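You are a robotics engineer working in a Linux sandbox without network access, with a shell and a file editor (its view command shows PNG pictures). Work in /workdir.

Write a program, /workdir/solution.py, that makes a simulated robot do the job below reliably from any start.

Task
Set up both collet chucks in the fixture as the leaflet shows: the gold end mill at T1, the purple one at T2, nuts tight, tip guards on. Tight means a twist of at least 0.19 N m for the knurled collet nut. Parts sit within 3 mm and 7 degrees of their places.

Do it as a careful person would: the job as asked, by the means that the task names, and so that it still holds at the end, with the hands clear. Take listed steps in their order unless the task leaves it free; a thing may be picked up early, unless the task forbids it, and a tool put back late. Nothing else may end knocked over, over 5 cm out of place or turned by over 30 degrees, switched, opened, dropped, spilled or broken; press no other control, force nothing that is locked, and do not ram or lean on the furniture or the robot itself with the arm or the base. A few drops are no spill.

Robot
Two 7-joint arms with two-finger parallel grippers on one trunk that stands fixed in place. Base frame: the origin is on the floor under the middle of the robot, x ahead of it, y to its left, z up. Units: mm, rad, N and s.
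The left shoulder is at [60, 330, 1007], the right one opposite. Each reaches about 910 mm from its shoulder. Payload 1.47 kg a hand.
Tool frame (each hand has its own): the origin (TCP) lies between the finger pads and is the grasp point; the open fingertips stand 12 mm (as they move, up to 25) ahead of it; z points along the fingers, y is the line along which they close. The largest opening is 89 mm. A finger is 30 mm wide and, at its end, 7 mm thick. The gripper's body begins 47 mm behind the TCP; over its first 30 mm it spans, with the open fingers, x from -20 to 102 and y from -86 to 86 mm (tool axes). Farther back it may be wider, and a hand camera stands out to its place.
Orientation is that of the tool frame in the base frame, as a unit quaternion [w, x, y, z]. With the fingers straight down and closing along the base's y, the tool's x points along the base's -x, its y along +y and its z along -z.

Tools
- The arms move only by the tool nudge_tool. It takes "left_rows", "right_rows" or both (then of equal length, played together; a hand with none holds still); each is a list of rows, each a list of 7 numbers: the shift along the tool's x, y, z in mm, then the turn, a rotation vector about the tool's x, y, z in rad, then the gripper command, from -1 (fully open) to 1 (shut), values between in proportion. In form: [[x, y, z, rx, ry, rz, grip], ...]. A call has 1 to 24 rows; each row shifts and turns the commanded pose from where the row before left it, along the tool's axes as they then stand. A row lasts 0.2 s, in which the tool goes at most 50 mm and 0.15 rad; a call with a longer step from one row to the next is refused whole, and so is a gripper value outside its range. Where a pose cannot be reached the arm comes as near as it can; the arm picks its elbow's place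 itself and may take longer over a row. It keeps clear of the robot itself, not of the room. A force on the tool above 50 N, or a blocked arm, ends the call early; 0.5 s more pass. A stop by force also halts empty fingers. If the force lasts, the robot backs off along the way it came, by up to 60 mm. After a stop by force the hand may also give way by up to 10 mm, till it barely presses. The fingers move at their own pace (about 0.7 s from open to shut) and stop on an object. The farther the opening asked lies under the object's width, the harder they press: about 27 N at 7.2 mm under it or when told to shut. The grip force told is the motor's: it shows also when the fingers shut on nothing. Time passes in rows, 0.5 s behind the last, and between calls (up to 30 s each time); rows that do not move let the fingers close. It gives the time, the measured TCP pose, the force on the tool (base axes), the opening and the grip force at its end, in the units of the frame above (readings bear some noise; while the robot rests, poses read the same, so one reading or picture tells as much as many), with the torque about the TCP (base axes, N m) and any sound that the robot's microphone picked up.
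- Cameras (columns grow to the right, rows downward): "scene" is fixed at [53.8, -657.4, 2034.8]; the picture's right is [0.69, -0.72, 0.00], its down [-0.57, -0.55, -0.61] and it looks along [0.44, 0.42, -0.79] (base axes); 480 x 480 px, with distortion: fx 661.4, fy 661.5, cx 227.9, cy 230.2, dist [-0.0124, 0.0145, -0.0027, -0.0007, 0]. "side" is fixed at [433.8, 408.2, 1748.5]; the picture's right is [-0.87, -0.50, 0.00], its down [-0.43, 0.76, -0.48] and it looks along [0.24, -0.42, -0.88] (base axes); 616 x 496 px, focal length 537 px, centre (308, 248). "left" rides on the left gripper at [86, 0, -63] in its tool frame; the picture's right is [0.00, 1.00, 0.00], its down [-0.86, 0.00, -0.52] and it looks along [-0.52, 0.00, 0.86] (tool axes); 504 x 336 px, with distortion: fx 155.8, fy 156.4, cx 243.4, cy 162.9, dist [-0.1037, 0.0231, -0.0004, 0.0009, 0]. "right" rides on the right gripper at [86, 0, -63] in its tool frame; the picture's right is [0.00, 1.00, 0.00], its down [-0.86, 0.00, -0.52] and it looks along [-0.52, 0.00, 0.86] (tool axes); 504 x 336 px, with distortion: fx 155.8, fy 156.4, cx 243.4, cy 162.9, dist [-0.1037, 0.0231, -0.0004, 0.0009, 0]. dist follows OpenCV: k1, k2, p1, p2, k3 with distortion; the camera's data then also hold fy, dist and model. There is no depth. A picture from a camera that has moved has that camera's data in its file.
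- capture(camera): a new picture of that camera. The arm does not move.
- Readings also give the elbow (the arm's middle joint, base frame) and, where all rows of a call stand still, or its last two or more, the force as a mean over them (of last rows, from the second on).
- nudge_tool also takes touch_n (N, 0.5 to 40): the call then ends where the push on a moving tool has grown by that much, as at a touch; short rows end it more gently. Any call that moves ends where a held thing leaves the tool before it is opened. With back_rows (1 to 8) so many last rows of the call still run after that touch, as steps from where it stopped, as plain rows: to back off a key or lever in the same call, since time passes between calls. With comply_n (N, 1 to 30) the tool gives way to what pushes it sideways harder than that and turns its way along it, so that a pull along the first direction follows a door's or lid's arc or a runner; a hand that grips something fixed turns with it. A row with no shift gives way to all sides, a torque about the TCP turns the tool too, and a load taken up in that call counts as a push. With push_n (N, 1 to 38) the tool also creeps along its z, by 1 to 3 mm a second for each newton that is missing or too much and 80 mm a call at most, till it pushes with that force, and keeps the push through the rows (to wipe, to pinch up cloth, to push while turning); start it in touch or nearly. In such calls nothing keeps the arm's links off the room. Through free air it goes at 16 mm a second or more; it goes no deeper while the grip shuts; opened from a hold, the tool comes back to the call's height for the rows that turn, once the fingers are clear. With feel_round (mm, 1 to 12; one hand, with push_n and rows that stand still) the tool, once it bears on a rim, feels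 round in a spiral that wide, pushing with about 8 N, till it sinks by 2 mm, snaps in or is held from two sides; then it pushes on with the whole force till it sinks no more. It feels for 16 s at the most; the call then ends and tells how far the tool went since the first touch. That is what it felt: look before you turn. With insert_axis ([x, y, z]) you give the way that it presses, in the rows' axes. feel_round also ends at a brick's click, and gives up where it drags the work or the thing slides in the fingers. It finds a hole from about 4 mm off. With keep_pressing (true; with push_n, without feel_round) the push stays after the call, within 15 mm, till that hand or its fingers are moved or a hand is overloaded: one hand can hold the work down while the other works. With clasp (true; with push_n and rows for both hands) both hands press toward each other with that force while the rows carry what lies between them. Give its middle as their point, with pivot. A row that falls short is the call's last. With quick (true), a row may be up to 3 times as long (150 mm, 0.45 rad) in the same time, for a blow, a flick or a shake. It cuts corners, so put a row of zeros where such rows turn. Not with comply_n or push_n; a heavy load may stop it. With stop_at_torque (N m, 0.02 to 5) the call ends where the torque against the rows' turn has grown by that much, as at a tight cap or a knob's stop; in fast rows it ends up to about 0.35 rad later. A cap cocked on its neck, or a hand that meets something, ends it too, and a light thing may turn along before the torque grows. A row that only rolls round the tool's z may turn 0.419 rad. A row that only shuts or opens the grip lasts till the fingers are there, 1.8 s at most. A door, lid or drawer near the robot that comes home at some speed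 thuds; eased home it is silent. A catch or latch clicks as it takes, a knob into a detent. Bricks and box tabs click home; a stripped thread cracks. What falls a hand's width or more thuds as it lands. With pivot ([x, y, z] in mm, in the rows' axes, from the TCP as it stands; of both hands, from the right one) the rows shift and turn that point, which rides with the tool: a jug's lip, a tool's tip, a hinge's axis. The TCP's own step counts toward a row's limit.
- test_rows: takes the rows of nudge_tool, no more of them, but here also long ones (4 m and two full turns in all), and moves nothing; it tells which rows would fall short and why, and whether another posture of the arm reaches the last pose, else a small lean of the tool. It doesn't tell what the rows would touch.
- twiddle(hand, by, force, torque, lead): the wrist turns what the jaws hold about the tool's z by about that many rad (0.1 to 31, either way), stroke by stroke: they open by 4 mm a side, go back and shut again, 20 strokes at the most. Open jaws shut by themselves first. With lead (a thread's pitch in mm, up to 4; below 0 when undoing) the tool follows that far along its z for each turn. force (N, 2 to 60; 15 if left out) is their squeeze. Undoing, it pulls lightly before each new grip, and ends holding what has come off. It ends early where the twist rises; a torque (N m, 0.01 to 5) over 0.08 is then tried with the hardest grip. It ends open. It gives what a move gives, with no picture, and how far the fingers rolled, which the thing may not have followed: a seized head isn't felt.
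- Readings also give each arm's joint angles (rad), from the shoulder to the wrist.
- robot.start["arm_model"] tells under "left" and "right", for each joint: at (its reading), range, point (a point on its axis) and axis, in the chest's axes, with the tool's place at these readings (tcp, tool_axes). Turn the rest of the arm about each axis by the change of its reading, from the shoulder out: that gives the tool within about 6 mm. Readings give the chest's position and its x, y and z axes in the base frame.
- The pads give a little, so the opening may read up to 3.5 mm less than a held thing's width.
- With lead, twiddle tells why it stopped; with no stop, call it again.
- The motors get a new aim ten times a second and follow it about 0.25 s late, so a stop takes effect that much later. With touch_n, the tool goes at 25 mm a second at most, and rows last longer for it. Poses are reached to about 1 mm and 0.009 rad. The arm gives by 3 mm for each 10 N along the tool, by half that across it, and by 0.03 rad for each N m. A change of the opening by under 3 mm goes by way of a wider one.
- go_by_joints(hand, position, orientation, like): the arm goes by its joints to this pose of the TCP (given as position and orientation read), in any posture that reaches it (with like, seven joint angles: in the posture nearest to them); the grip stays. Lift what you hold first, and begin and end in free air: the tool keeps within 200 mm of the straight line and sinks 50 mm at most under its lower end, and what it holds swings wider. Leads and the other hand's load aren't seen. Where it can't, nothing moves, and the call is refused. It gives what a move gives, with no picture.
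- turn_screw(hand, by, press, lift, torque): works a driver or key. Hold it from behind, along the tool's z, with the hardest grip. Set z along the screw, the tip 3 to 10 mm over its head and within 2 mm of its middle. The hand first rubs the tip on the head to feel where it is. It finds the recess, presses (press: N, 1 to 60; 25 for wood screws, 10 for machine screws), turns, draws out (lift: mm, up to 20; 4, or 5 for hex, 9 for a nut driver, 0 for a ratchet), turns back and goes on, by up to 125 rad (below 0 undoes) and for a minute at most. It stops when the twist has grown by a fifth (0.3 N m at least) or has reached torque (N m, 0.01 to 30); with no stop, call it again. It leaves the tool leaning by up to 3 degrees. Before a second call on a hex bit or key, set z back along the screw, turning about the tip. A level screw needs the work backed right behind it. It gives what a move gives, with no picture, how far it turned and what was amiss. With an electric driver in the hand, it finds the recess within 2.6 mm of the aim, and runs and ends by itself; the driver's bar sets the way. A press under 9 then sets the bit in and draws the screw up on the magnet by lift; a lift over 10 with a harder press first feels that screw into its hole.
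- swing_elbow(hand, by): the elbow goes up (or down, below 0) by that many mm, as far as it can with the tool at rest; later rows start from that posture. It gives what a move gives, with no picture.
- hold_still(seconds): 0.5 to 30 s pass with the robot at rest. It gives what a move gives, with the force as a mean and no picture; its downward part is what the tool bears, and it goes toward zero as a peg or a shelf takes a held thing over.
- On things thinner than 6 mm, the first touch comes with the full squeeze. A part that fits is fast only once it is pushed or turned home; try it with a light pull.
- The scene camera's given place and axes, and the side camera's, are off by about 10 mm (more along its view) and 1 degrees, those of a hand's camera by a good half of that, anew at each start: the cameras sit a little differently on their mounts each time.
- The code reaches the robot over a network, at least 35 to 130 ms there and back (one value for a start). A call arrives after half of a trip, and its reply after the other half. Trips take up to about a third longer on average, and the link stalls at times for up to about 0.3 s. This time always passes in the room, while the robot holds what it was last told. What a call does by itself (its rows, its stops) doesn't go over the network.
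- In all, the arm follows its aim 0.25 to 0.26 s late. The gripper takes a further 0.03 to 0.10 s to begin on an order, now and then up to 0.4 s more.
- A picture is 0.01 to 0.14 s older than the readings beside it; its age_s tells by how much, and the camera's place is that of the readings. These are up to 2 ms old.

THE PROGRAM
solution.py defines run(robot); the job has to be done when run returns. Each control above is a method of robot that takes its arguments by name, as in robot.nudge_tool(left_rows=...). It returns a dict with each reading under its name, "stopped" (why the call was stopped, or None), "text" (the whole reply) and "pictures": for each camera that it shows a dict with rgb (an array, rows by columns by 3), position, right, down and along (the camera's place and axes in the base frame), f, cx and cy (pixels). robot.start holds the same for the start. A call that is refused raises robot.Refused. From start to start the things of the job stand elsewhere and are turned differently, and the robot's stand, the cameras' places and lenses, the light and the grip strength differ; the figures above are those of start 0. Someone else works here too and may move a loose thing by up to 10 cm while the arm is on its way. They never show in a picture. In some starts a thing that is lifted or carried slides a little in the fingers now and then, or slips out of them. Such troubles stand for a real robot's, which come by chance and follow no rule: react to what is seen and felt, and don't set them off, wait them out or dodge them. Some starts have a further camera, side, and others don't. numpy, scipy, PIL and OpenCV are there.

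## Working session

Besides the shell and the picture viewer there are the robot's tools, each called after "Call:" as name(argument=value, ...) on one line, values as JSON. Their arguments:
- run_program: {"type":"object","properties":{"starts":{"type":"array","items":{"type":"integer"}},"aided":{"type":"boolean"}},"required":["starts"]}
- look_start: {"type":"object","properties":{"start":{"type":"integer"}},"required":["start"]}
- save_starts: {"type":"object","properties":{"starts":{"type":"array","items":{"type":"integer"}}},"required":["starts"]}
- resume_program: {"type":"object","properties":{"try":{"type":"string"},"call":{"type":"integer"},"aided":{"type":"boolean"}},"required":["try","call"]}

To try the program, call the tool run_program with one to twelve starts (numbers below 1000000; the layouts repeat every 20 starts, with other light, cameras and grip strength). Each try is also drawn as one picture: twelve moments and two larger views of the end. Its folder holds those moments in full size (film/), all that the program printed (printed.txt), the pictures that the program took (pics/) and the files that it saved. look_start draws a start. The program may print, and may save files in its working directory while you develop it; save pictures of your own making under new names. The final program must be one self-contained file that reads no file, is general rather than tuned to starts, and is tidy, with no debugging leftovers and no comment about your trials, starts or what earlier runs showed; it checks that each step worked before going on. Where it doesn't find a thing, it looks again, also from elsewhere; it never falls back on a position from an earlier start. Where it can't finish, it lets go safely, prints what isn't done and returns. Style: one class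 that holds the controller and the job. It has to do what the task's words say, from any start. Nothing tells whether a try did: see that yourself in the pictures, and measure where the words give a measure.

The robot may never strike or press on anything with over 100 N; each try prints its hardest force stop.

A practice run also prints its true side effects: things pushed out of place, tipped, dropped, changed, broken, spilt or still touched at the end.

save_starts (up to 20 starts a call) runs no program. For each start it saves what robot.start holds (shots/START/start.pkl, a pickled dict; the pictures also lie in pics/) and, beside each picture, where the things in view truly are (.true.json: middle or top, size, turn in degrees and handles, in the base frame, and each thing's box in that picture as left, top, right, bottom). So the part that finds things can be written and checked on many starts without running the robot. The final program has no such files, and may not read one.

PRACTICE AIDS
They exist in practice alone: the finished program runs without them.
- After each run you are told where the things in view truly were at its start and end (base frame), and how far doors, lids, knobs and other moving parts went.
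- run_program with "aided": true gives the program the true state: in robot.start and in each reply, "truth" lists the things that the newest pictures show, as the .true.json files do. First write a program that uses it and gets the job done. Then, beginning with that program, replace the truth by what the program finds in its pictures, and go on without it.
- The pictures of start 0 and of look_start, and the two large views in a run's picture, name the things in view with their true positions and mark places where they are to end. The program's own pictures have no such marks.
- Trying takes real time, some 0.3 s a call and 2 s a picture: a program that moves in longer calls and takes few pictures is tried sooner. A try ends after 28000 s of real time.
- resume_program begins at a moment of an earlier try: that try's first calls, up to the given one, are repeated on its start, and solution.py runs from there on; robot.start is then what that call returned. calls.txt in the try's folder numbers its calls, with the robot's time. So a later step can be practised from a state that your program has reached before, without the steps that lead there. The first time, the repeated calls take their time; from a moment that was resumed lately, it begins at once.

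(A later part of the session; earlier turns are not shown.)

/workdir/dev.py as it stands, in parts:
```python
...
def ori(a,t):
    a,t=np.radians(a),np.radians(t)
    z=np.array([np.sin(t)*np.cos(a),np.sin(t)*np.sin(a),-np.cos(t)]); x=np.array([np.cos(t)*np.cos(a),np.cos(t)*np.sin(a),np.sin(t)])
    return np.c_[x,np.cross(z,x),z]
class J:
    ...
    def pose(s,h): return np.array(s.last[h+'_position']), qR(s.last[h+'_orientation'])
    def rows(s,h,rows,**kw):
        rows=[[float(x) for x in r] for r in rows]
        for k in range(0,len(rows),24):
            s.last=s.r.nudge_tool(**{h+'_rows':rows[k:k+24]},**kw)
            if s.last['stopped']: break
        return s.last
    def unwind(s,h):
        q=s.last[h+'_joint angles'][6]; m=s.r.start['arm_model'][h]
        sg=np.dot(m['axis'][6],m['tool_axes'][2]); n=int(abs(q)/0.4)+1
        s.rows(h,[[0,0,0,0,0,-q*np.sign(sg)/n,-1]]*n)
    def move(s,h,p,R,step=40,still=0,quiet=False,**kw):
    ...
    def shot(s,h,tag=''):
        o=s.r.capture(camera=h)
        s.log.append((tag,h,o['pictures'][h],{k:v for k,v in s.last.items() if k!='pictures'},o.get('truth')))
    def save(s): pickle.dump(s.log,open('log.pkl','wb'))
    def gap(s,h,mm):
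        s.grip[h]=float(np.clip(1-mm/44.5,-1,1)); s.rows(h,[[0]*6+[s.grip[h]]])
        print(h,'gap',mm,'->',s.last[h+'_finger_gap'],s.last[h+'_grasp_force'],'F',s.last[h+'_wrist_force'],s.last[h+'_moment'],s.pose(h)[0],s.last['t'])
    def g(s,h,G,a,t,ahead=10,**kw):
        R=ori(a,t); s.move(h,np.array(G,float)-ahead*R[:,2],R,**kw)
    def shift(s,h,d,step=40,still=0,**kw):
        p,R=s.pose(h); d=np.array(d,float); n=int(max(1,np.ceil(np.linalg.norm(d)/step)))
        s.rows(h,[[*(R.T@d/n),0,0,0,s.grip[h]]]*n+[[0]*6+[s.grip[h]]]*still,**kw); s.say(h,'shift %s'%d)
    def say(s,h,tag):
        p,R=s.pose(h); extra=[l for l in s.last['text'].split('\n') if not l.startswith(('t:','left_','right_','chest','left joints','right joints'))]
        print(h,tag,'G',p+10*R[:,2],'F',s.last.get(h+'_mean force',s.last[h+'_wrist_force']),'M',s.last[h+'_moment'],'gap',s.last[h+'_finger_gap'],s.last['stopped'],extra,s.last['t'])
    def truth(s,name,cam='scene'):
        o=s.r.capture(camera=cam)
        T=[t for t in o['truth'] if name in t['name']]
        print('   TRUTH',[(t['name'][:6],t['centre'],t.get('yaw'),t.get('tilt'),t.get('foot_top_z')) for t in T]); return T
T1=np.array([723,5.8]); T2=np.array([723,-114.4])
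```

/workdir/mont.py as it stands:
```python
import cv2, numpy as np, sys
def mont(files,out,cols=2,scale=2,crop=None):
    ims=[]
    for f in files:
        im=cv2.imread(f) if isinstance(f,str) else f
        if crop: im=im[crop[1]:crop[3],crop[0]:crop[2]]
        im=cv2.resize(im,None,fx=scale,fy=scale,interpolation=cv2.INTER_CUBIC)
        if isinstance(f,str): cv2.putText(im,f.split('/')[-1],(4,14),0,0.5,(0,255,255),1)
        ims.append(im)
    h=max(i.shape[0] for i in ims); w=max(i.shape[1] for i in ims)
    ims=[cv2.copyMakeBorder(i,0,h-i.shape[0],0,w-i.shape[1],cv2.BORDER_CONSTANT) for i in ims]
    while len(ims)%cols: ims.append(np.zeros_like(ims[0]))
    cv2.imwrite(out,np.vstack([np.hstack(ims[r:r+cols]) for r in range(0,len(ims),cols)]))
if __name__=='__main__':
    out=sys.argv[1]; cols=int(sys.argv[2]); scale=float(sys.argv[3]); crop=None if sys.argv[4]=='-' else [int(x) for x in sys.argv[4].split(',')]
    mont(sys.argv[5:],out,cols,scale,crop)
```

View /workdir/v/a.png

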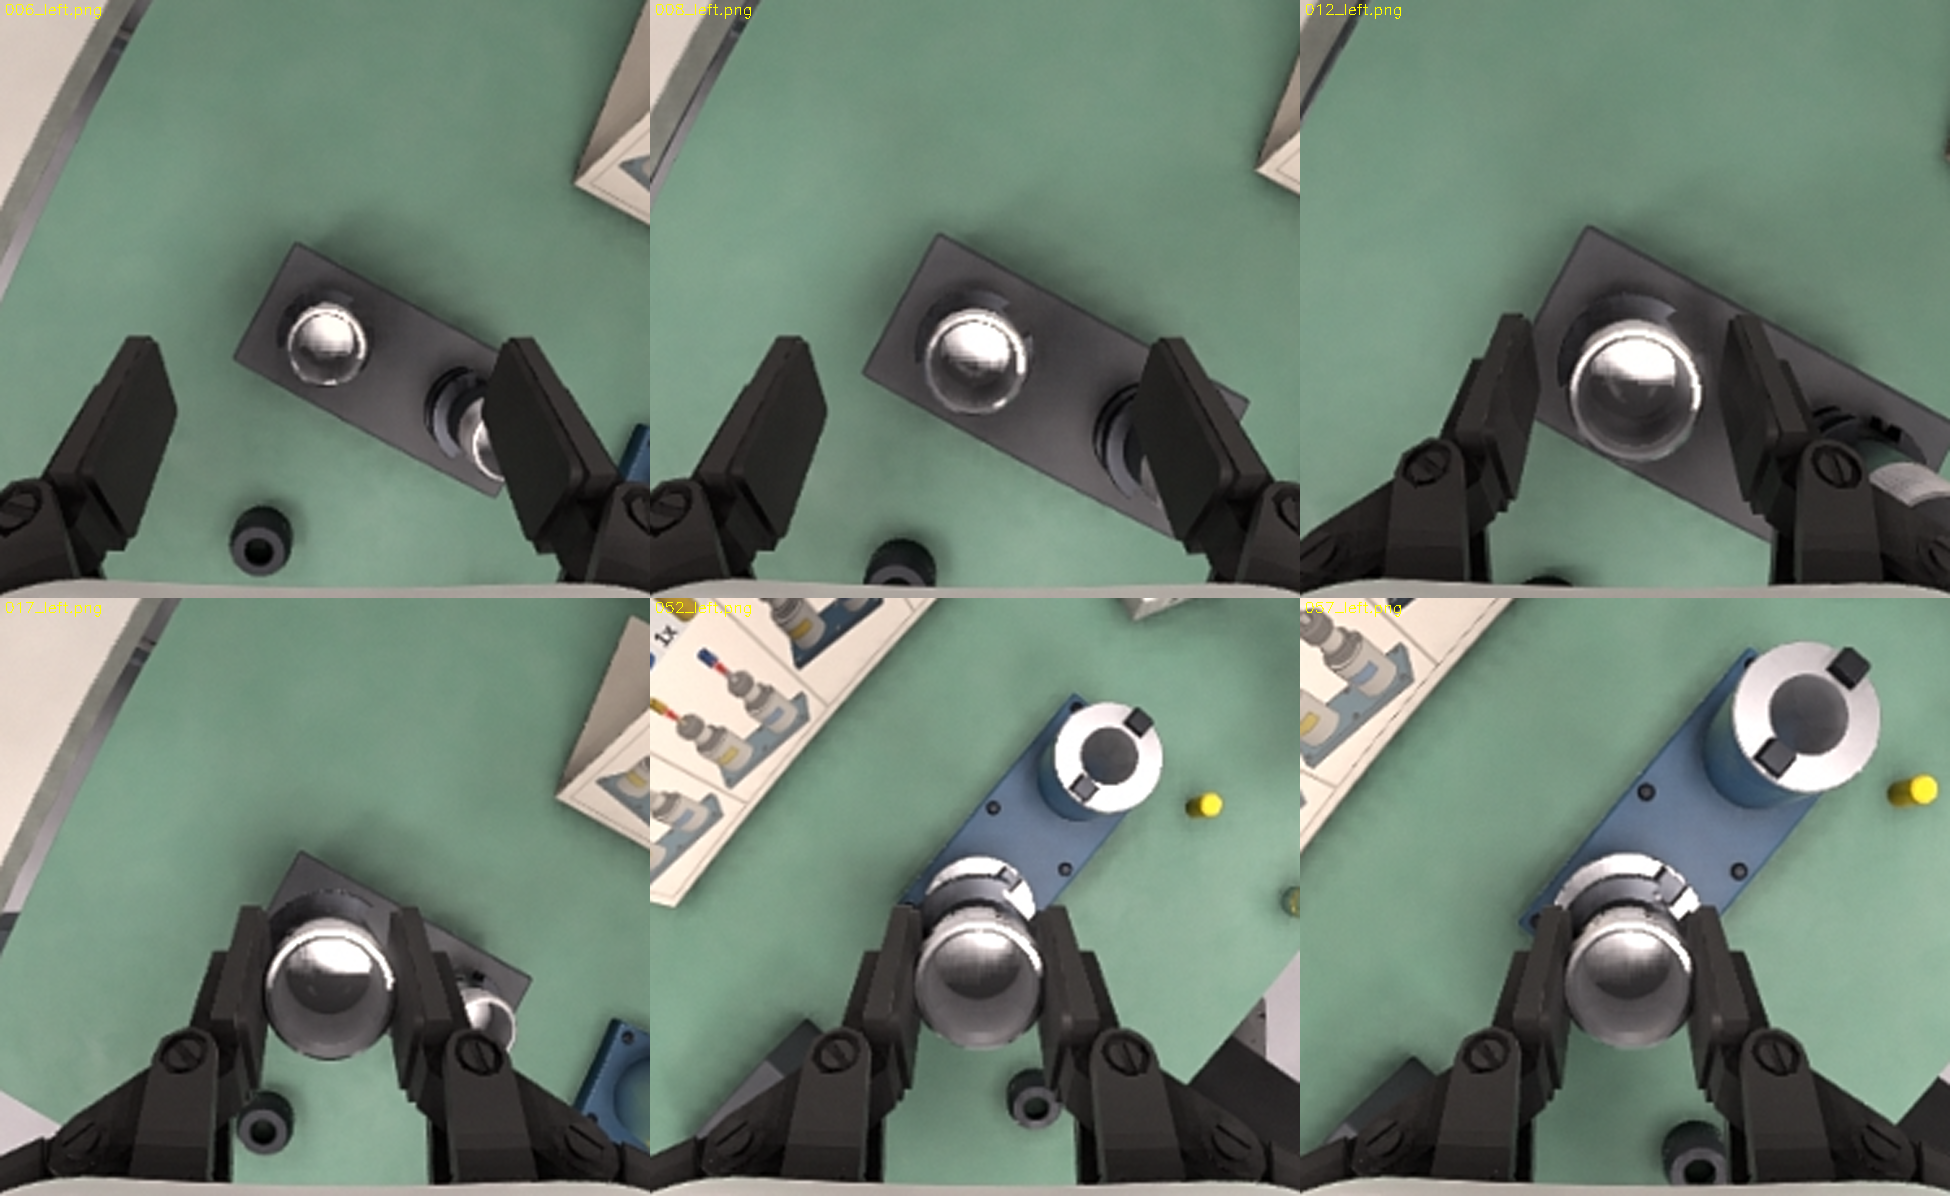

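View /workdir/v/b.png

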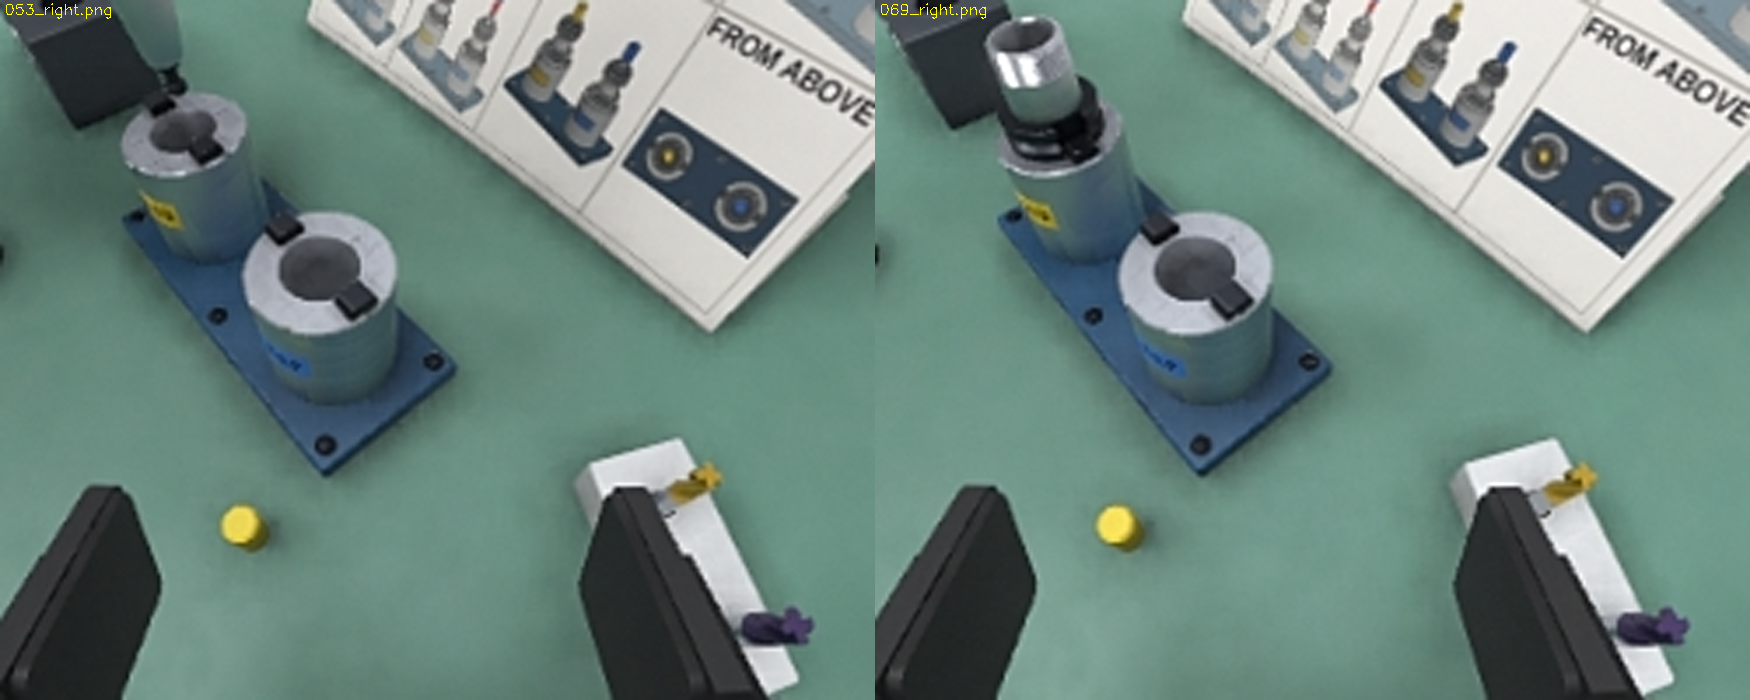

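```bash
cd /workdir; cat >> dev.py <<'EOF'
def _probe(s,h,total,step,fmax,name=None):
    for k in range(int(total/step)):
        p,R=s.pose(h)
        s.rows(h,[[*(R.T@[0,0,-step/2]),0,0,0,s.grip[h]]]*2+[[0]*6+[s.grip[h]]]*3)
        p,R=s.pose(h); F=np.array(s.last[h+'_mean force'])
        print('   ',p+10*R[:,2],F,s.last[h+'_moment'],s.last[h+'_finger_gap'],s.last['stopped'] or '',[l for l in s.last['text'].split('\n') if 'heard' in l])
        if F[2]>fmax: break
J.probe=_probe
EOF
cat > solution.py <<'EOF'
import sys; sys.path.insert(0,'/workdir')
from dev import *
def run(robot):
    j=J(robot)
    for h in ('left','right'): j.unwind(h)
    h='left'
    j.move('right',[620,-260,930],ori(40,50))
    for c,yaw,ap,at,T,t in (([738,304],-31,36.5,-22.5,T2,35),([732,214],11,33.5,-67.5,T1,30)):
        j.g(h,[*c,930],ap,t); j.shot(h,'chuck hover')
        j.gap(h,55)
        j.g(h,[*c,856],ap,t)
        j.gap(h,0)
        j.shift(h,[0,0,135],still=3); j.shot(h,'chuck held')
        j.g(h,[*T,985],at,t); j.shot(h,'chuck over'); j.shot('right','observer')
        j.truth('collet chuck',h)
        j.g(h,[*T,885],at,t,step=20);j.say(h,'in')
        j.shift(h,[0,0,-26],step=2,touch_n=10)
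        j.truth('collet chuck',h)
        j.gap(h,60); j.shift(h,[0,0,60]); j.shot(h,'chuck placed')
        j.truth('collet chuck',h)
    j.move(h,[640,130,930],ori(-50,55))
    h='right'
    for name,c,T,at in (('yellow ringed',[518,-161],T1,26),('blue ringed',[649,-376],T2,18)):
        t=24
        j.g(h,[*c,930],10,t); j.shot(h,'hover')
        j.g(h,[*c,820],10,t); j.shot(h,'hover')
        j.gap(h,45)
        j.g(h,[*c,776],10,t); j.shot(h,'pre')
        j.gap(h,0)
        j.shift(h,[0,0,170],still=3); j.shot(h,'held')
        j.g(h,[*T,925],at,t); j.shot(h,'over'); j.shot('left','observer')
        j.truth(name,h)
        j.probe(h,45,3,8)
        j.truth(name,h); j.shot('left','observer')
        j.gap(h,50); j.shift(h,[0,0,40]); j.shot(h,'placed'); j.shot('left','observer')
        j.truth(name,h)
    j.save()
EOF
```

```text
(no output)
```

Call:
run_program(starts=[0], aided=true)

```text
start 0: the program ran to its end; ended at 125 s after 112 calls; force stops 0; side effects: none; picture: runs/006_start0/film.png
truly, at the start (base frame, mm): collet chuck middle [738.0, 304.0, 807.0], turned -31.0 degrees; yellow ringed collet middle [518.0, -161.0, 758.0], turned 101.0 degrees; gold coated end mill middle [781.0, -280.0, 779.0], turned 64.0 degrees; yellow tip guard middle [635.0, -163.0, 752.0], turned 75.0 degrees; collet chuck middle [732.0, 214.0, 807.0], turned 11.0 degrees; blue ringed collet middle [649.0, -376.0, 758.0], turned 120.0 degrees; purple coated end mill middle [756.0, -331.0, 782.0], turned 104.0 degrees; blue tip guard middle [576.0, -360.0, 752.0], turned 78.0 degrees; knurled collet nut middle [583.0, 102.0, 751.0], turned 82.0 degrees; knurled collet nut middle [575.0, 280.0, 751.0], turned 75.0 degrees; chuck stand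 middle [735.0, 259.0, 777.0], turned -93.0 degrees
truly, at the end (base frame, mm): collet chuck middle [737.0, 303.0, 807.0], turned -49.0 degrees; yellow ringed collet middle [499.0, -110.0, 753.0], turned -162.0 degrees; gold coated end mill middle [781.0, -280.0, 779.0], turned 64.0 degrees; yellow tip guard middle [635.0, -163.0, 752.0], turned 75.0 degrees; collet chuck middle [723.0, 4.0, 817.0], turned -91.0 degrees; blue ringed collet middle [724.0, -115.0, 810.0], turned 121.0 degrees; purple coated end mill middle [756.0, -331.0, 782.0], turned 104.0 degrees; blue tip guard middle [576.0, -360.0, 752.0], turned 78.0 degrees; knurled collet nut middle [583.0, 102.0, 751.0], turned 82.0 degrees; knurled collet nut middle [575.0, 280.0, 751.0], turned 75.0 degrees; chuck stand middle [735.0, 259.0, 777.0], turned -93.0 degrees; end mill stand middle [769.0, -305.0, 755.0], turned -116.0 degrees; collet chuck leaflet middle [1003.0, -36.0, 873.0], turned -92.0 degrees
to [ 644.99 -376.71  939.14] err [ 1.5  0.9 -0.8] [ 4. -7.  0.] None 88.3 [-0.32  0.18  0.23  2.06  0.16  0.5  -0.4 ] F [0.2, 0.3, 0.2] 49.6
right to [ 644.99 -376.71  829.14] err [-0.4 -0.4 -1.4] [ 2.  3. -2.] None 89.6 [-0.31  0.39  0.23  2.14  0.15  0.22 -0.43] F [-0.4, -0.3, 0.5] 49.6
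right gap 45 -> 44.2 0.0 F [0.1, -0.2, 0.2] [0.01, -0.03, -0.01] [ 644.6 -377.1  827.7] 90.6
right to [ 644.99 -376.71  785.14] err [ 0.3 -0.3  0.3] [ 2.  1. -2.] None 91.6 [-0.3   0.5   0.22  2.13  0.15  0.12 -0.45] F [-0.1, 0.2, 0.6] 44.2
right gap 0 -> 25.3 27.3 F [-0.4, 0.1, 0.7] [-0.02, 0.0, 0.02] [ 644.7 -377.3  785.1] 93.0
right shift [  0.   0. 170.] G [ 646.73 -378.63  947.47] F [-0.09, 0.3, -0.83] M [0.01, -0.02, 0.0] gap 25.3 None [] 95.1
right to [ 719.13 -115.66  934.14] err [ 1.5 -1.2  1.1] [ 3. -1. -1.] None 97.8 [ 0.12  0.52  0.23  1.59 -0.18  0.62  0.11] F [-0.3, -0.9, -1.1] 25.3
   TRUTH [('blue r', [725.0, -115.0, 908.0], 127.0, 1, [890.0, 926.0])]
    [ 723.58 -114.32  922.17] [-0.11 -0.11 -0.84] [-0.01, 0.0, 0.04] 25.3  []
    [ 723.48 -113.52  919.97] [-0.01 -0.31 -0.93] [-0.03, -0.01, 0.01] 25.3  []
    [ 723.68 -113.52  917.07] [ 0.06  0.2  -0.43] [0.02, 0.05, 0.0] 25.3  []
    [ 724.08 -113.12  913.67] [-0.05  0.36 -1.02] [-0.03, -0.05, 0.01] 25.3  []
    [ 723.88 -112.52  911.07] [-0.15 -0.06 -1.07] [0.01, -0.02, 0.0] 25.3  []
    [ 724.48 -112.72  907.37] [-0.04 -0.07 -0.81] [0.03, -0.01, -0.01] 25.3  []
    [ 724.78 -112.52  904.67] [ 0.01  0.12 -0.74] [0.0, 0.03, 0.04] 25.3  []
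    [ 724.48 -112.82  901.07] [-0.41 -0.12 -0.94] [-0.01, -0.04, 0.01] 25.3  []
    [ 724.78 -112.62  898.27] [-0.18  0.   -0.88] [0.0, 0.0, 0.0] 25.3  []
    [ 724.98 -112.42  894.57] [-0.06 -0.52 -1.23] [-0.02, -0.02, -0.01] 25.3  []
    [ 723.98 -112.92  892.57] [ 0.    0.2  -0.66] [0.0, 0.02, 0.04] 25.3  []
    [ 724.08 -112.82  888.37] [-0.09  0.29 -0.86] [0.0, 0.02, -0.02] 25.3  []
    [ 723.98 -112.72  886.27] [ 0.15 -0.04 -1.18] [-0.03, -0.01, -0.02] 25.3  []
    [ 724.28 -112.62  882.57] [-0.32  0.34 -0.94] [0.0, -0.01, 0.0] 25.3  []
    [ 724.38 -112.62  880.47] [-0.12 -0.13 -1.02] [0.01, 0.01, -0.02] 25.3  []
   TRUTH [('blue r', [724.0, -112.0, 863.0], 127.0, 1, [844.0, 881.0])]
right gap 50 -> 49.8 0.0 F [-0.2, -0.3, 0.8] [0.03, 0.02, 0.01] [ 721.2 -113.6  889.6] 123.1
right shift [ 0.  0. 40.] G [ 725.08 -112.32  917.97] F [-0.1, 0.5, -0.1] M [0.04, -0.01, 0.03] gap 49.8 None [] 124.6
   TRUTH [('blue r', [724.0, -115.0, 810.0], 121.0, 6, [791.0, 830.0])]
```

```bash
cd /workdir; head -58 runs/006_start0/printed.txt | cut -c1-330
```

```text
right to [ 620. -260.  930.] err [ 1.9 -4.7  0.9] [ 5. -6. -8.] None 7.5 [ 0.44  0.12 -0.43  2.23  1.53  0.54 -1.95] F [0.0, -0.2, 0.1] 88.7
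left to [733.39 300.59 938.19] err [-0.9  0.9  0.3] [-3.  2.  0.] None 10.0 [ 0.54  0.49 -0.49  1.72 -0.37  0.56  1.06] F [0.2, -0.7, 0.1] 88.7
left gap 55 -> 54.8 0.2 F [0.1, 0.1, -0.1] [0.01, 0.0, 0.01] [732.9 300.9 937.6] 11.2
left to [733.39 300.59 864.19] err [ 1.9 -0.7  0.6] [-0. -1.  0.] None 12.2 [ 0.54  0.62 -0.5   1.75 -0.38  0.42  1.14] F [1.2, -0.1, -0.1] 54.8
left gap 0 -> 34.4 27.0 F [-2.8, 1.4, 2.3] [-0.06, 0.05, 0.01] [734.4 300.7 865.3] 13.3
left shift [  0.   0. 135.] G [737.53 302.69 993.11] F [-0.15, 0.09, 0.0] M [0.02, -0.03, -0.01] gap 0.4 stopped in row 7 (left hand): the held thing left the tool; the commanded pose is now the measured one ['stopped in row 7 (left hand): the held thing left the tool; the commanded pose is now the measured one'] 15.6
left to [ 717.7  -112.21  993.19] err [-0.  -0.9  0.1] [ 1. -1.  0.] None 18.5 [ 0.61  0.77  0.01  1.1  -0.21  0.69  0.35] F [-0.8, -0.7, -0.4] 0.4
   TRUTH [('collet', [737.0, 303.0, 807.0], -49.0, 0, [748.0, 866.0]), ('collet', [732.0, 214.0, 807.0], 11.0, 0, [748.0, 866.0]), ('collet', [1003.0, -36.0, 873.0], -92.0, 0, [740.0, 1005.0])]
left to [ 717.7  -112.21  893.19] err [-0.1  0.6  2.5] [ 0. -4.  1.] None 20.4 [ 0.62  0.85 -0.03  1.24 -0.24  0.46  0.41] F [0.0, -0.6, 0.7] 0.4
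left in G [ 722.94 -113.79  887.53] F [0.0, -0.6, 0.7] M [0.04, -0.01, 0.03] gap 0.4 None [] 20.4
left shift [  0.   0. -26.] G [ 722.02 -113.59  859.82] F [-0.7, 0.4, -0.1] M [-0.02, 0.0, -0.01] gap 0.4 None [] 23.6
   TRUTH [('collet', [737.0, 303.0, 807.0], -49.0, 0, [748.0, 866.0]), ('collet', [732.0, 214.0, 807.0], 11.0, 0, [748.0, 866.0]), ('collet', [1003.0, -36.0, 873.0], -92.0, 0, [740.0, 1005.0])]
left gap 60 -> 60.5 0.0 F [-0.9, 0.0, 0.8] [0.0, -0.01, 0.02] [ 716.7 -111.5  868. ] 24.9
left shift [ 0.  0. 60.] G [ 722.3  -112.18  919.71] F [0.2, 0.4, 0.4] M [0.01, -0.01, -0.01] gap 60.5 None [] 25.9
   TRUTH [('collet', [737.0, 303.0, 807.0], -49.0, 0, [748.0, 866.0]), ('collet', [732.0, 214.0, 807.0], 11.0, 0, [748.0, 866.0]), ('collet', [1003.0, -36.0, 873.0], -92.0, 0, [740.0, 1005.0])]
left to [727.83 211.24 938.66] err [ 0.5 -3.3 -0.5] [-6. -2. -3.] None 28.5 [ 0.62  0.55 -0.43  1.59 -0.26  0.71  1.03] F [-0.1, 0.6, -0.3] 60.5
left gap 55 -> 55.1 0.0 F [0.5, -0.3, 0.3] [-0.05, 0.0, 0.03] [728.8 208.7 937.6] 29.5
left to [727.83 211.24 864.66] err [-1.3  0.9  0.3] [-1. -1. -1.] None 30.4 [ 0.61  0.64 -0.44  1.66 -0.27  0.56  1.09] F [-0.3, 0.1, 0.1] 55.1
left gap 0 -> 34.3 27.1 F [1.3, -2.2, 0.1] [-0.01, 0.02, 0.0] [726.9 211.  864.7] 31.4
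left shift [  0.   0. 135.] G [732.46 213.96 991.43] F [-0.04, -0.03, -4.99] M [-0.06, 0.05, -0.03] gap 34.1 None [] 33.3
left to [721.09  10.42 993.66] err [-0.3  1.6  1.7] [ 3. -0.  5.] None 37.3 [ 0.15  0.69  0.33  1.17  0.2   0.95 -0.9 ] F [-0.1, 0.6, -5.6] 34.1
   TRUTH [('collet', [737.0, 303.0, 807.0], -49.0, 0, [748.0, 866.0]), ('collet', [723.0, 6.0, 937.0], -89.0, 1, [878.0, 996.0]), ('collet', [1003.0, -36.0, 873.0], -92.0, 0, [740.0, 1005.0])]
left to [721.09  10.42 893.66] err [ 0.1 -2.2 -1.5] [ 4.  2. -5.] None 39.1 [ 0.14  0.79  0.34  1.31  0.22  0.73 -0.98] F [-0.1, -0.5, -5.6] 34.1
left in G [723.08   3.61 883.52] F [-0.1, -0.5, -5.6] M [0.02, -0.01, -0.02] gap 34.1 None [] 39.1
left shift [  0.   0. -26.] G [723.01   6.16 865.85] F [-0.6, -0.5, -1.1] M [-0.04, 0.07, -0.03] gap 34.1 stopped in row 13 (left hand): the force on the tool changed by as much as was asked; the commanded pose now lies on the row's line, as far along as the tool got ["stopped in row 13 (left hand): the force on the tool changed
   TRUTH [('collet', [737.0, 303.0, 807.0], -49.0, 0, [748.0, 866.0]), ('collet', [724.0, 5.0, 817.0], -89.0, 0, [758.0, 876.0]), ('collet', [1003.0, -36.0, 873.0], -92.0, 0, [740.0, 1005.0])]
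left gap 60 -> 59.9 0.1 F [1.1, 0.0, 0.2] [-0.04, -0.01, 0.01] [720.2   9.8 873.4] 44.5
left shift [ 0.  0. 60.] G [721.59   5.26 923.85] F [-0.7, -0.3, -0.3] M [-0.04, 0.02, 0.02] gap 59.9 None [] 45.4
   TRUTH [('collet', [737.0, 303.0, 807.0], -49.0, 0, [748.0, 866.0]), ('collet', [724.0, 5.0, 817.0], -89.0, 0, [758.0, 876.0]), ('collet', [1003.0, -36.0, 873.0], -92.0, 0, [740.0, 1005.0])]
left to [640. 130. 930.] err [ 1.9 -2.5  0.9] [ 4. -1.  1.] None 47.6 [-0.75  0.51  1.16  2.09  1.29  0.1  -1.97] F [0.3, -0.2, 0.2] 59.9
right to [ 513.99 -161.71  939.14] err [ 1.4  1.2 -0.9] [-2.  4. -3.] None 50.1 [ 0.22 -0.14  0.15  2.44 -0.14  0.44  0.32] F [-0.5, -0.2, 0.7] 88.7
right to [ 513.99 -161.71  829.14] err [1.3 0.1 0.8] [ 2. -2. -0.] None 51.3 [ 0.21  0.13  0.09  2.5  -0.57  0.11  0.68] F [-0.2, -0.3, -0.1] 88.7
right gap 45 -> 45.1 0.1 F [0.0, -0.1, 0.0] [0.01, -0.03, 0.02] [ 515.  -162.   829.4] 52.5
right to [ 513.99 -161.71  785.14] err [ 0.5 -0.4  0.4] [ 2. -2. -0.] None 53.6 [ 0.39  0.27 -0.15  2.46 -0.88 -0.01  0.96] F [0.4, -0.2, 0.8] 45.1
right gap 0 -> 25.5 27.0 F [-0.6, -0.4, 0.6] [-0.02, -0.02, 0.0] [ 514.5 -162.1  785.6] 54.8
right shift [  0.   0. 170.] G [ 517.72 -160.81  946.17] F [-0.54, -0.08, 0.51] M [0.03, -0.01, 0.0] gap 0.0 stopped in row 8 (right hand): the held thing left the tool; the commanded pose is now the measured one ['heard: thud', 'stopped in row 8 (right hand): the held thing left the tool; the commanded pose is now the measured 
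right to [719.34   4.02 934.14] err [-1.7  1.3  1.6] [ 0.  4. -2.] None 59.0 [ 0.29  0.7   0.26  1.31 -0.25  0.74  0.15] F [1.0, 0.0, 0.3] 0.0
   TRUTH [('yellow', [499.0, -110.0, 753.0], -162.0, 90, [740.0, 766.0])]
    [722.05   5.48 922.16] [-0.17  0.24 -0.1 ] [-0.03, -0.01, 0.0] 0.0  []
    [723.05   6.28 919.76] [-0.01 -0.09 -0.1 ] [0.02, 0.03, 0.02] 0.0  []
    [723.15   6.48 915.46] [0.04 0.2  0.2 ] [-0.01, -0.01, -0.01] 0.0  []
    [722.95   6.08 913.26] [-0.1  -0.04 -0.3 ] [0.01, 0.01, 0.02] 0.0  []
    [722.95   5.98 909.26] [0.24 0.19 0.24] [-0.04, 0.03, 0.01] 0.0  []
    [722.85   6.08 906.66] [ 0.13  0.19 -0.41] [0.04, -0.03, 0.02] 0.0  []
    [723.15   5.28 903.36] [ 0.47 -0.1   0.16] [-0.03, 0.02, 0.0] 0.0  []
    [723.05   5.58 901.26] [ 0.08 -0.4   0.21] [0.01, -0.01, 0.02] 0.0  []
    [722.95   5.78 898.06] [-0.09  0.16  0.21] [-0.01, 0.05, 0.01] 0.0  []
    [724.05   6.38 894.36] [-0.27  0.14 -0.18] [0.0, -0.01, 0.01] 0.0  []
    [723.45   5.88 890.66] [0.14 0.12 0.04] [0.01, -0.04, -0.03] 0.0  []
    [723.55   6.18 888.36] [ 0.01 -0.08  0.02] [0.01, -0.03, 0.01] 0.0  []
    [723.67   6.48 885.87] [-0.09 -0.05  0.99] [0.03, 0.0, -0.03] 0.0  []
    [723.18   6.1  885.38] [-1.79 -0.82  4.01] [0.03, -0.02, -0.03] 0.0  []
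    [723.83   6.52 884.9 ] [-3.47 -2.21  7.16] [0.01, -0.07, -0.01] 0.0  []
   TRUTH [('yellow', [499.0, -110.0, 753.0], -162.0, 90, [740.0, 766.0])]
right gap 50 -> 51.8 0.0 F [4.1, 2.9, -0.3] [0.08, -0.07, 0.03] [721.3   6.  893.6] 84.5
right shift [ 0.  0. 40.] G [722.22   6.89 919.95] F [-1.0, 0.1, -0.2] M [-0.01, -0.04, -0.01] gap 53.4 None [] 85.6
   TRUTH [('yellow', [499.0, -110.0, 753.0], -162.0, 90, [740.0, 766.0])]
right to [ 644.99 -376.71  939.14] err [ 1.5  0.9 -0.8] [ 4. -7.  0.] None 88.3 [-0.32  0.18  0.23  2.06  0.16  0.5  -0.4 ] F [0.2, 0.3, 0.2] 49.6
```

```bash
cd /workdir
sed -n 1,14p runs/006_start0/calls.txt; ls runs/006_start0/film; python3 - <<'EOF'
import pickle,cv2
from mont import mont
L=pickle.load(open('runs/006_start0/log.pkl','rb'))
print([(i,l[0],l[1]) for i,l in enumerate(L)])
ims=[l[2]['rgb'][...,::-1].copy() for l in L if l[0] in('pre','held','chuck held')]
mont(ims,'v/a.png',3,2.4,(130,110,360,290))
EOF
```

```text
1 2.0 s nudge_tool
2 3.7 s nudge_tool
3 7.5 s nudge_tool
4 10.0 s nudge_tool
5 10.1 s capture
6 11.2 s nudge_tool
7 12.2 s nudge_tool
8 13.3 s nudge_tool
9 15.6 s nudge_tool
10 15.6 s capture
11 18.5 s nudge_tool
12 18.6 s capture
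13 18.6 s capture
14 18.7 s capture
00_0s.png
01_13s.png
02_24s.png
03_37s.png
04_48s.png
05_59s.png
06_65s.png
07_78s.png
08_90s.png
09_100s.png
10_113s.png
11_125s.png
[(0, 'chuck hover', 'left'), (1, 'chuck held', 'left'), (2, 'chuck over', 'left'), (3, 'observer', 'right'), (4, 'chuck placed', 'left'), (5, 'chuck hover', 'left'), (6, 'chuck held', 'left'), (7, 'chuck over', 'left'), (8, 'observer', 'right'), (9, 'chuck placed', 'left'), (10, 'hover', 'right'), (11, 'hover', 'right'), (12, 'pre', 'right'), (13, 'held', 'right'), (14, 'over', 'right'), (15, 'observer', 'left'), (16, 'observer', 'left'), (17, 'placed', 'right'), (18, 'observer', 'left'), (19, 'hover', 'right'), (20, 'hover', 'right'), (21, 'pre', 'right'), (22, 'held', 'right'), (23, 'over', 'right'), (24, 'observer', 'left'), (25, 'observer', 'left'), (26, 'placed', 'right'), (27, 'observer', 'left')]
```

View /workdir/v/a.png

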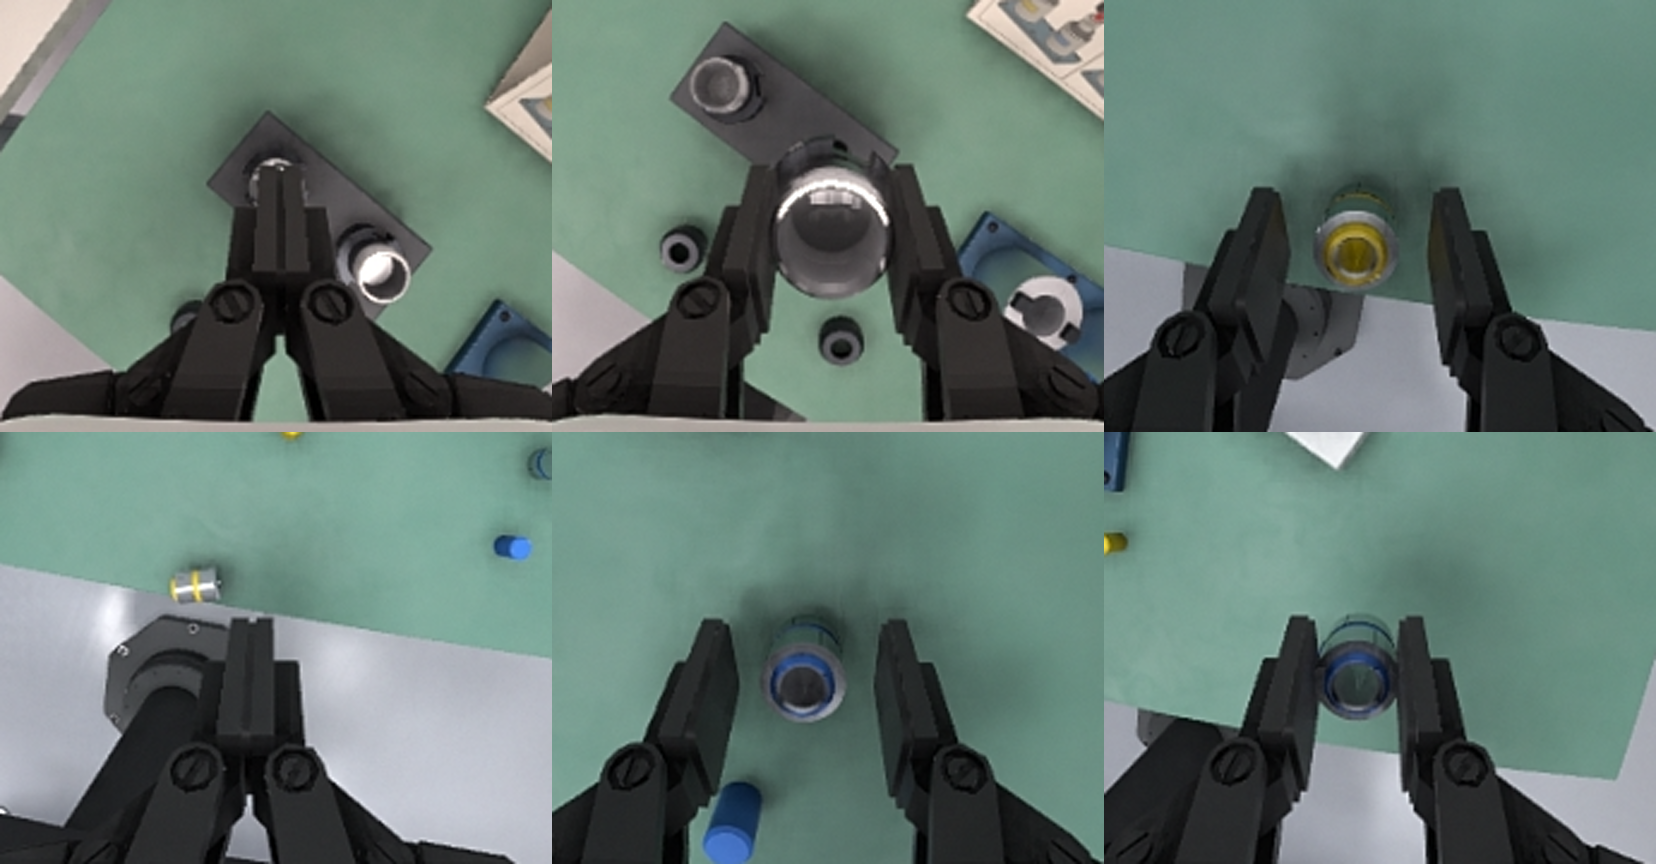

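```bash
cd /workdir
cat >> dev.py <<'EOF'
def _find(s,name,h,pick=None):
    T=[]
    for cam in ('scene',h):
        T+=[t for t in s.r.capture(camera=cam)['truth'] if name in t['name'] and 'leaf' not in t['name'] and 'stand' not in t['name'] and np.hypot(t['centre'][0]-723,min(abs(t['centre'][1]-5),abs(t['centre'][1]+115)))>15]
        if T: break
    T.sort(key=lambda t:t['centre'][1]); return T[0]
def _fetch(s,h,name,gz,t,gap,up,azf=lambda T:0):
    for k in range(4):
        T=s.find(name,h); c=T['centre'][:2]; a=azf(T)
        if T['tilt']>10: raise RuntimeError('lying %s'%T)
        p,R=s.pose(h); s.shift(h,[0,0,max(1,975-p[2])])
        s.g(h,[*c,960],a,t,quiet=True); s.shot(h,'hover '+name)
        s.g(h,[*c,gz+45],a,t,quiet=True); s.shot(h,'near '+name)
        T2=s.find(name,h)
        if np.abs(np.array(T2['centre'])-T['centre']).max()>2: print('MOVED',T,T2); continue
        s.gap(h,gap); s.g(h,[*c,gz],a,t,step=20); s.shot(h,'pre '+name); s.gap(h,0)
        s.shift(h,[0,0,up-gz],step=25,still=2)
        if s.last[h+'_finger_gap']>3: s.shot(h,'held '+name); return T,a
        print('SLIPPED',name); s.gap(h,89)
J.find=_find; J.fetch=_fetch
EOF
cat > solution.py <<'EOF'
import sys; sys.path.insert(0,'/workdir')
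from dev import *
def run(robot):
    j=J(robot)
    try: job(j)
    except RuntimeError as e: print('ABORT',e)
    j.save()
def job(j):
    for h in ('left','right'): j.unwind(h)
    h='left'
    j.move('right',[600,-260,950],ori(20,40))
    for T,t,rad in ((T2,35,-30),(T1,30,-26)):
        rot=lambda o: (90-o['yaw']) if o['yaw']>20 else (-90-o['yaw'])
        o,a=j.fetch(h,'collet chuck',856,t,55,990,lambda o: rad-rot(o)*(0.9 if T is T2 else 0.65))
        at=a+rot(o)
        j.g(h,[*T,985],at,t); j.shot(h,'chuck over'); j.shot('right','observer')
        j.g(h,[*T,885],at,t,step=20)
        j.shift(h,[0,0,-26],step=2,touch_n=10)
        j.gap(h,60); j.shift(h,[0,0,60]); j.shot(h,'chuck placed')
        j.truth('collet chuck',h)
    j.move(h,[630,130,950],ori(-35,40))
    h='right'
    for name,T,at in (('yellow ringed',T1,26),('blue ringed',T2,18)):
        t=24
        j.fetch(h,name,776,t,45,940,lambda o:10)
        j.g(h,[*T,925],at,t); j.shot(h,'over'); j.shot('left','observer')
        j.truth(name,h)
        j.g(h,[*T,914],at,t)
        j.probe(h,36,3,6)
        j.truth(name,h); j.shot('left','observer')
        j.gap(h,50); j.shift(h,[0,0,40]); j.shot(h,'placed'); j.shot('left','observer')
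        j.truth(name,h)
EOF
```

```text
(no output)
```

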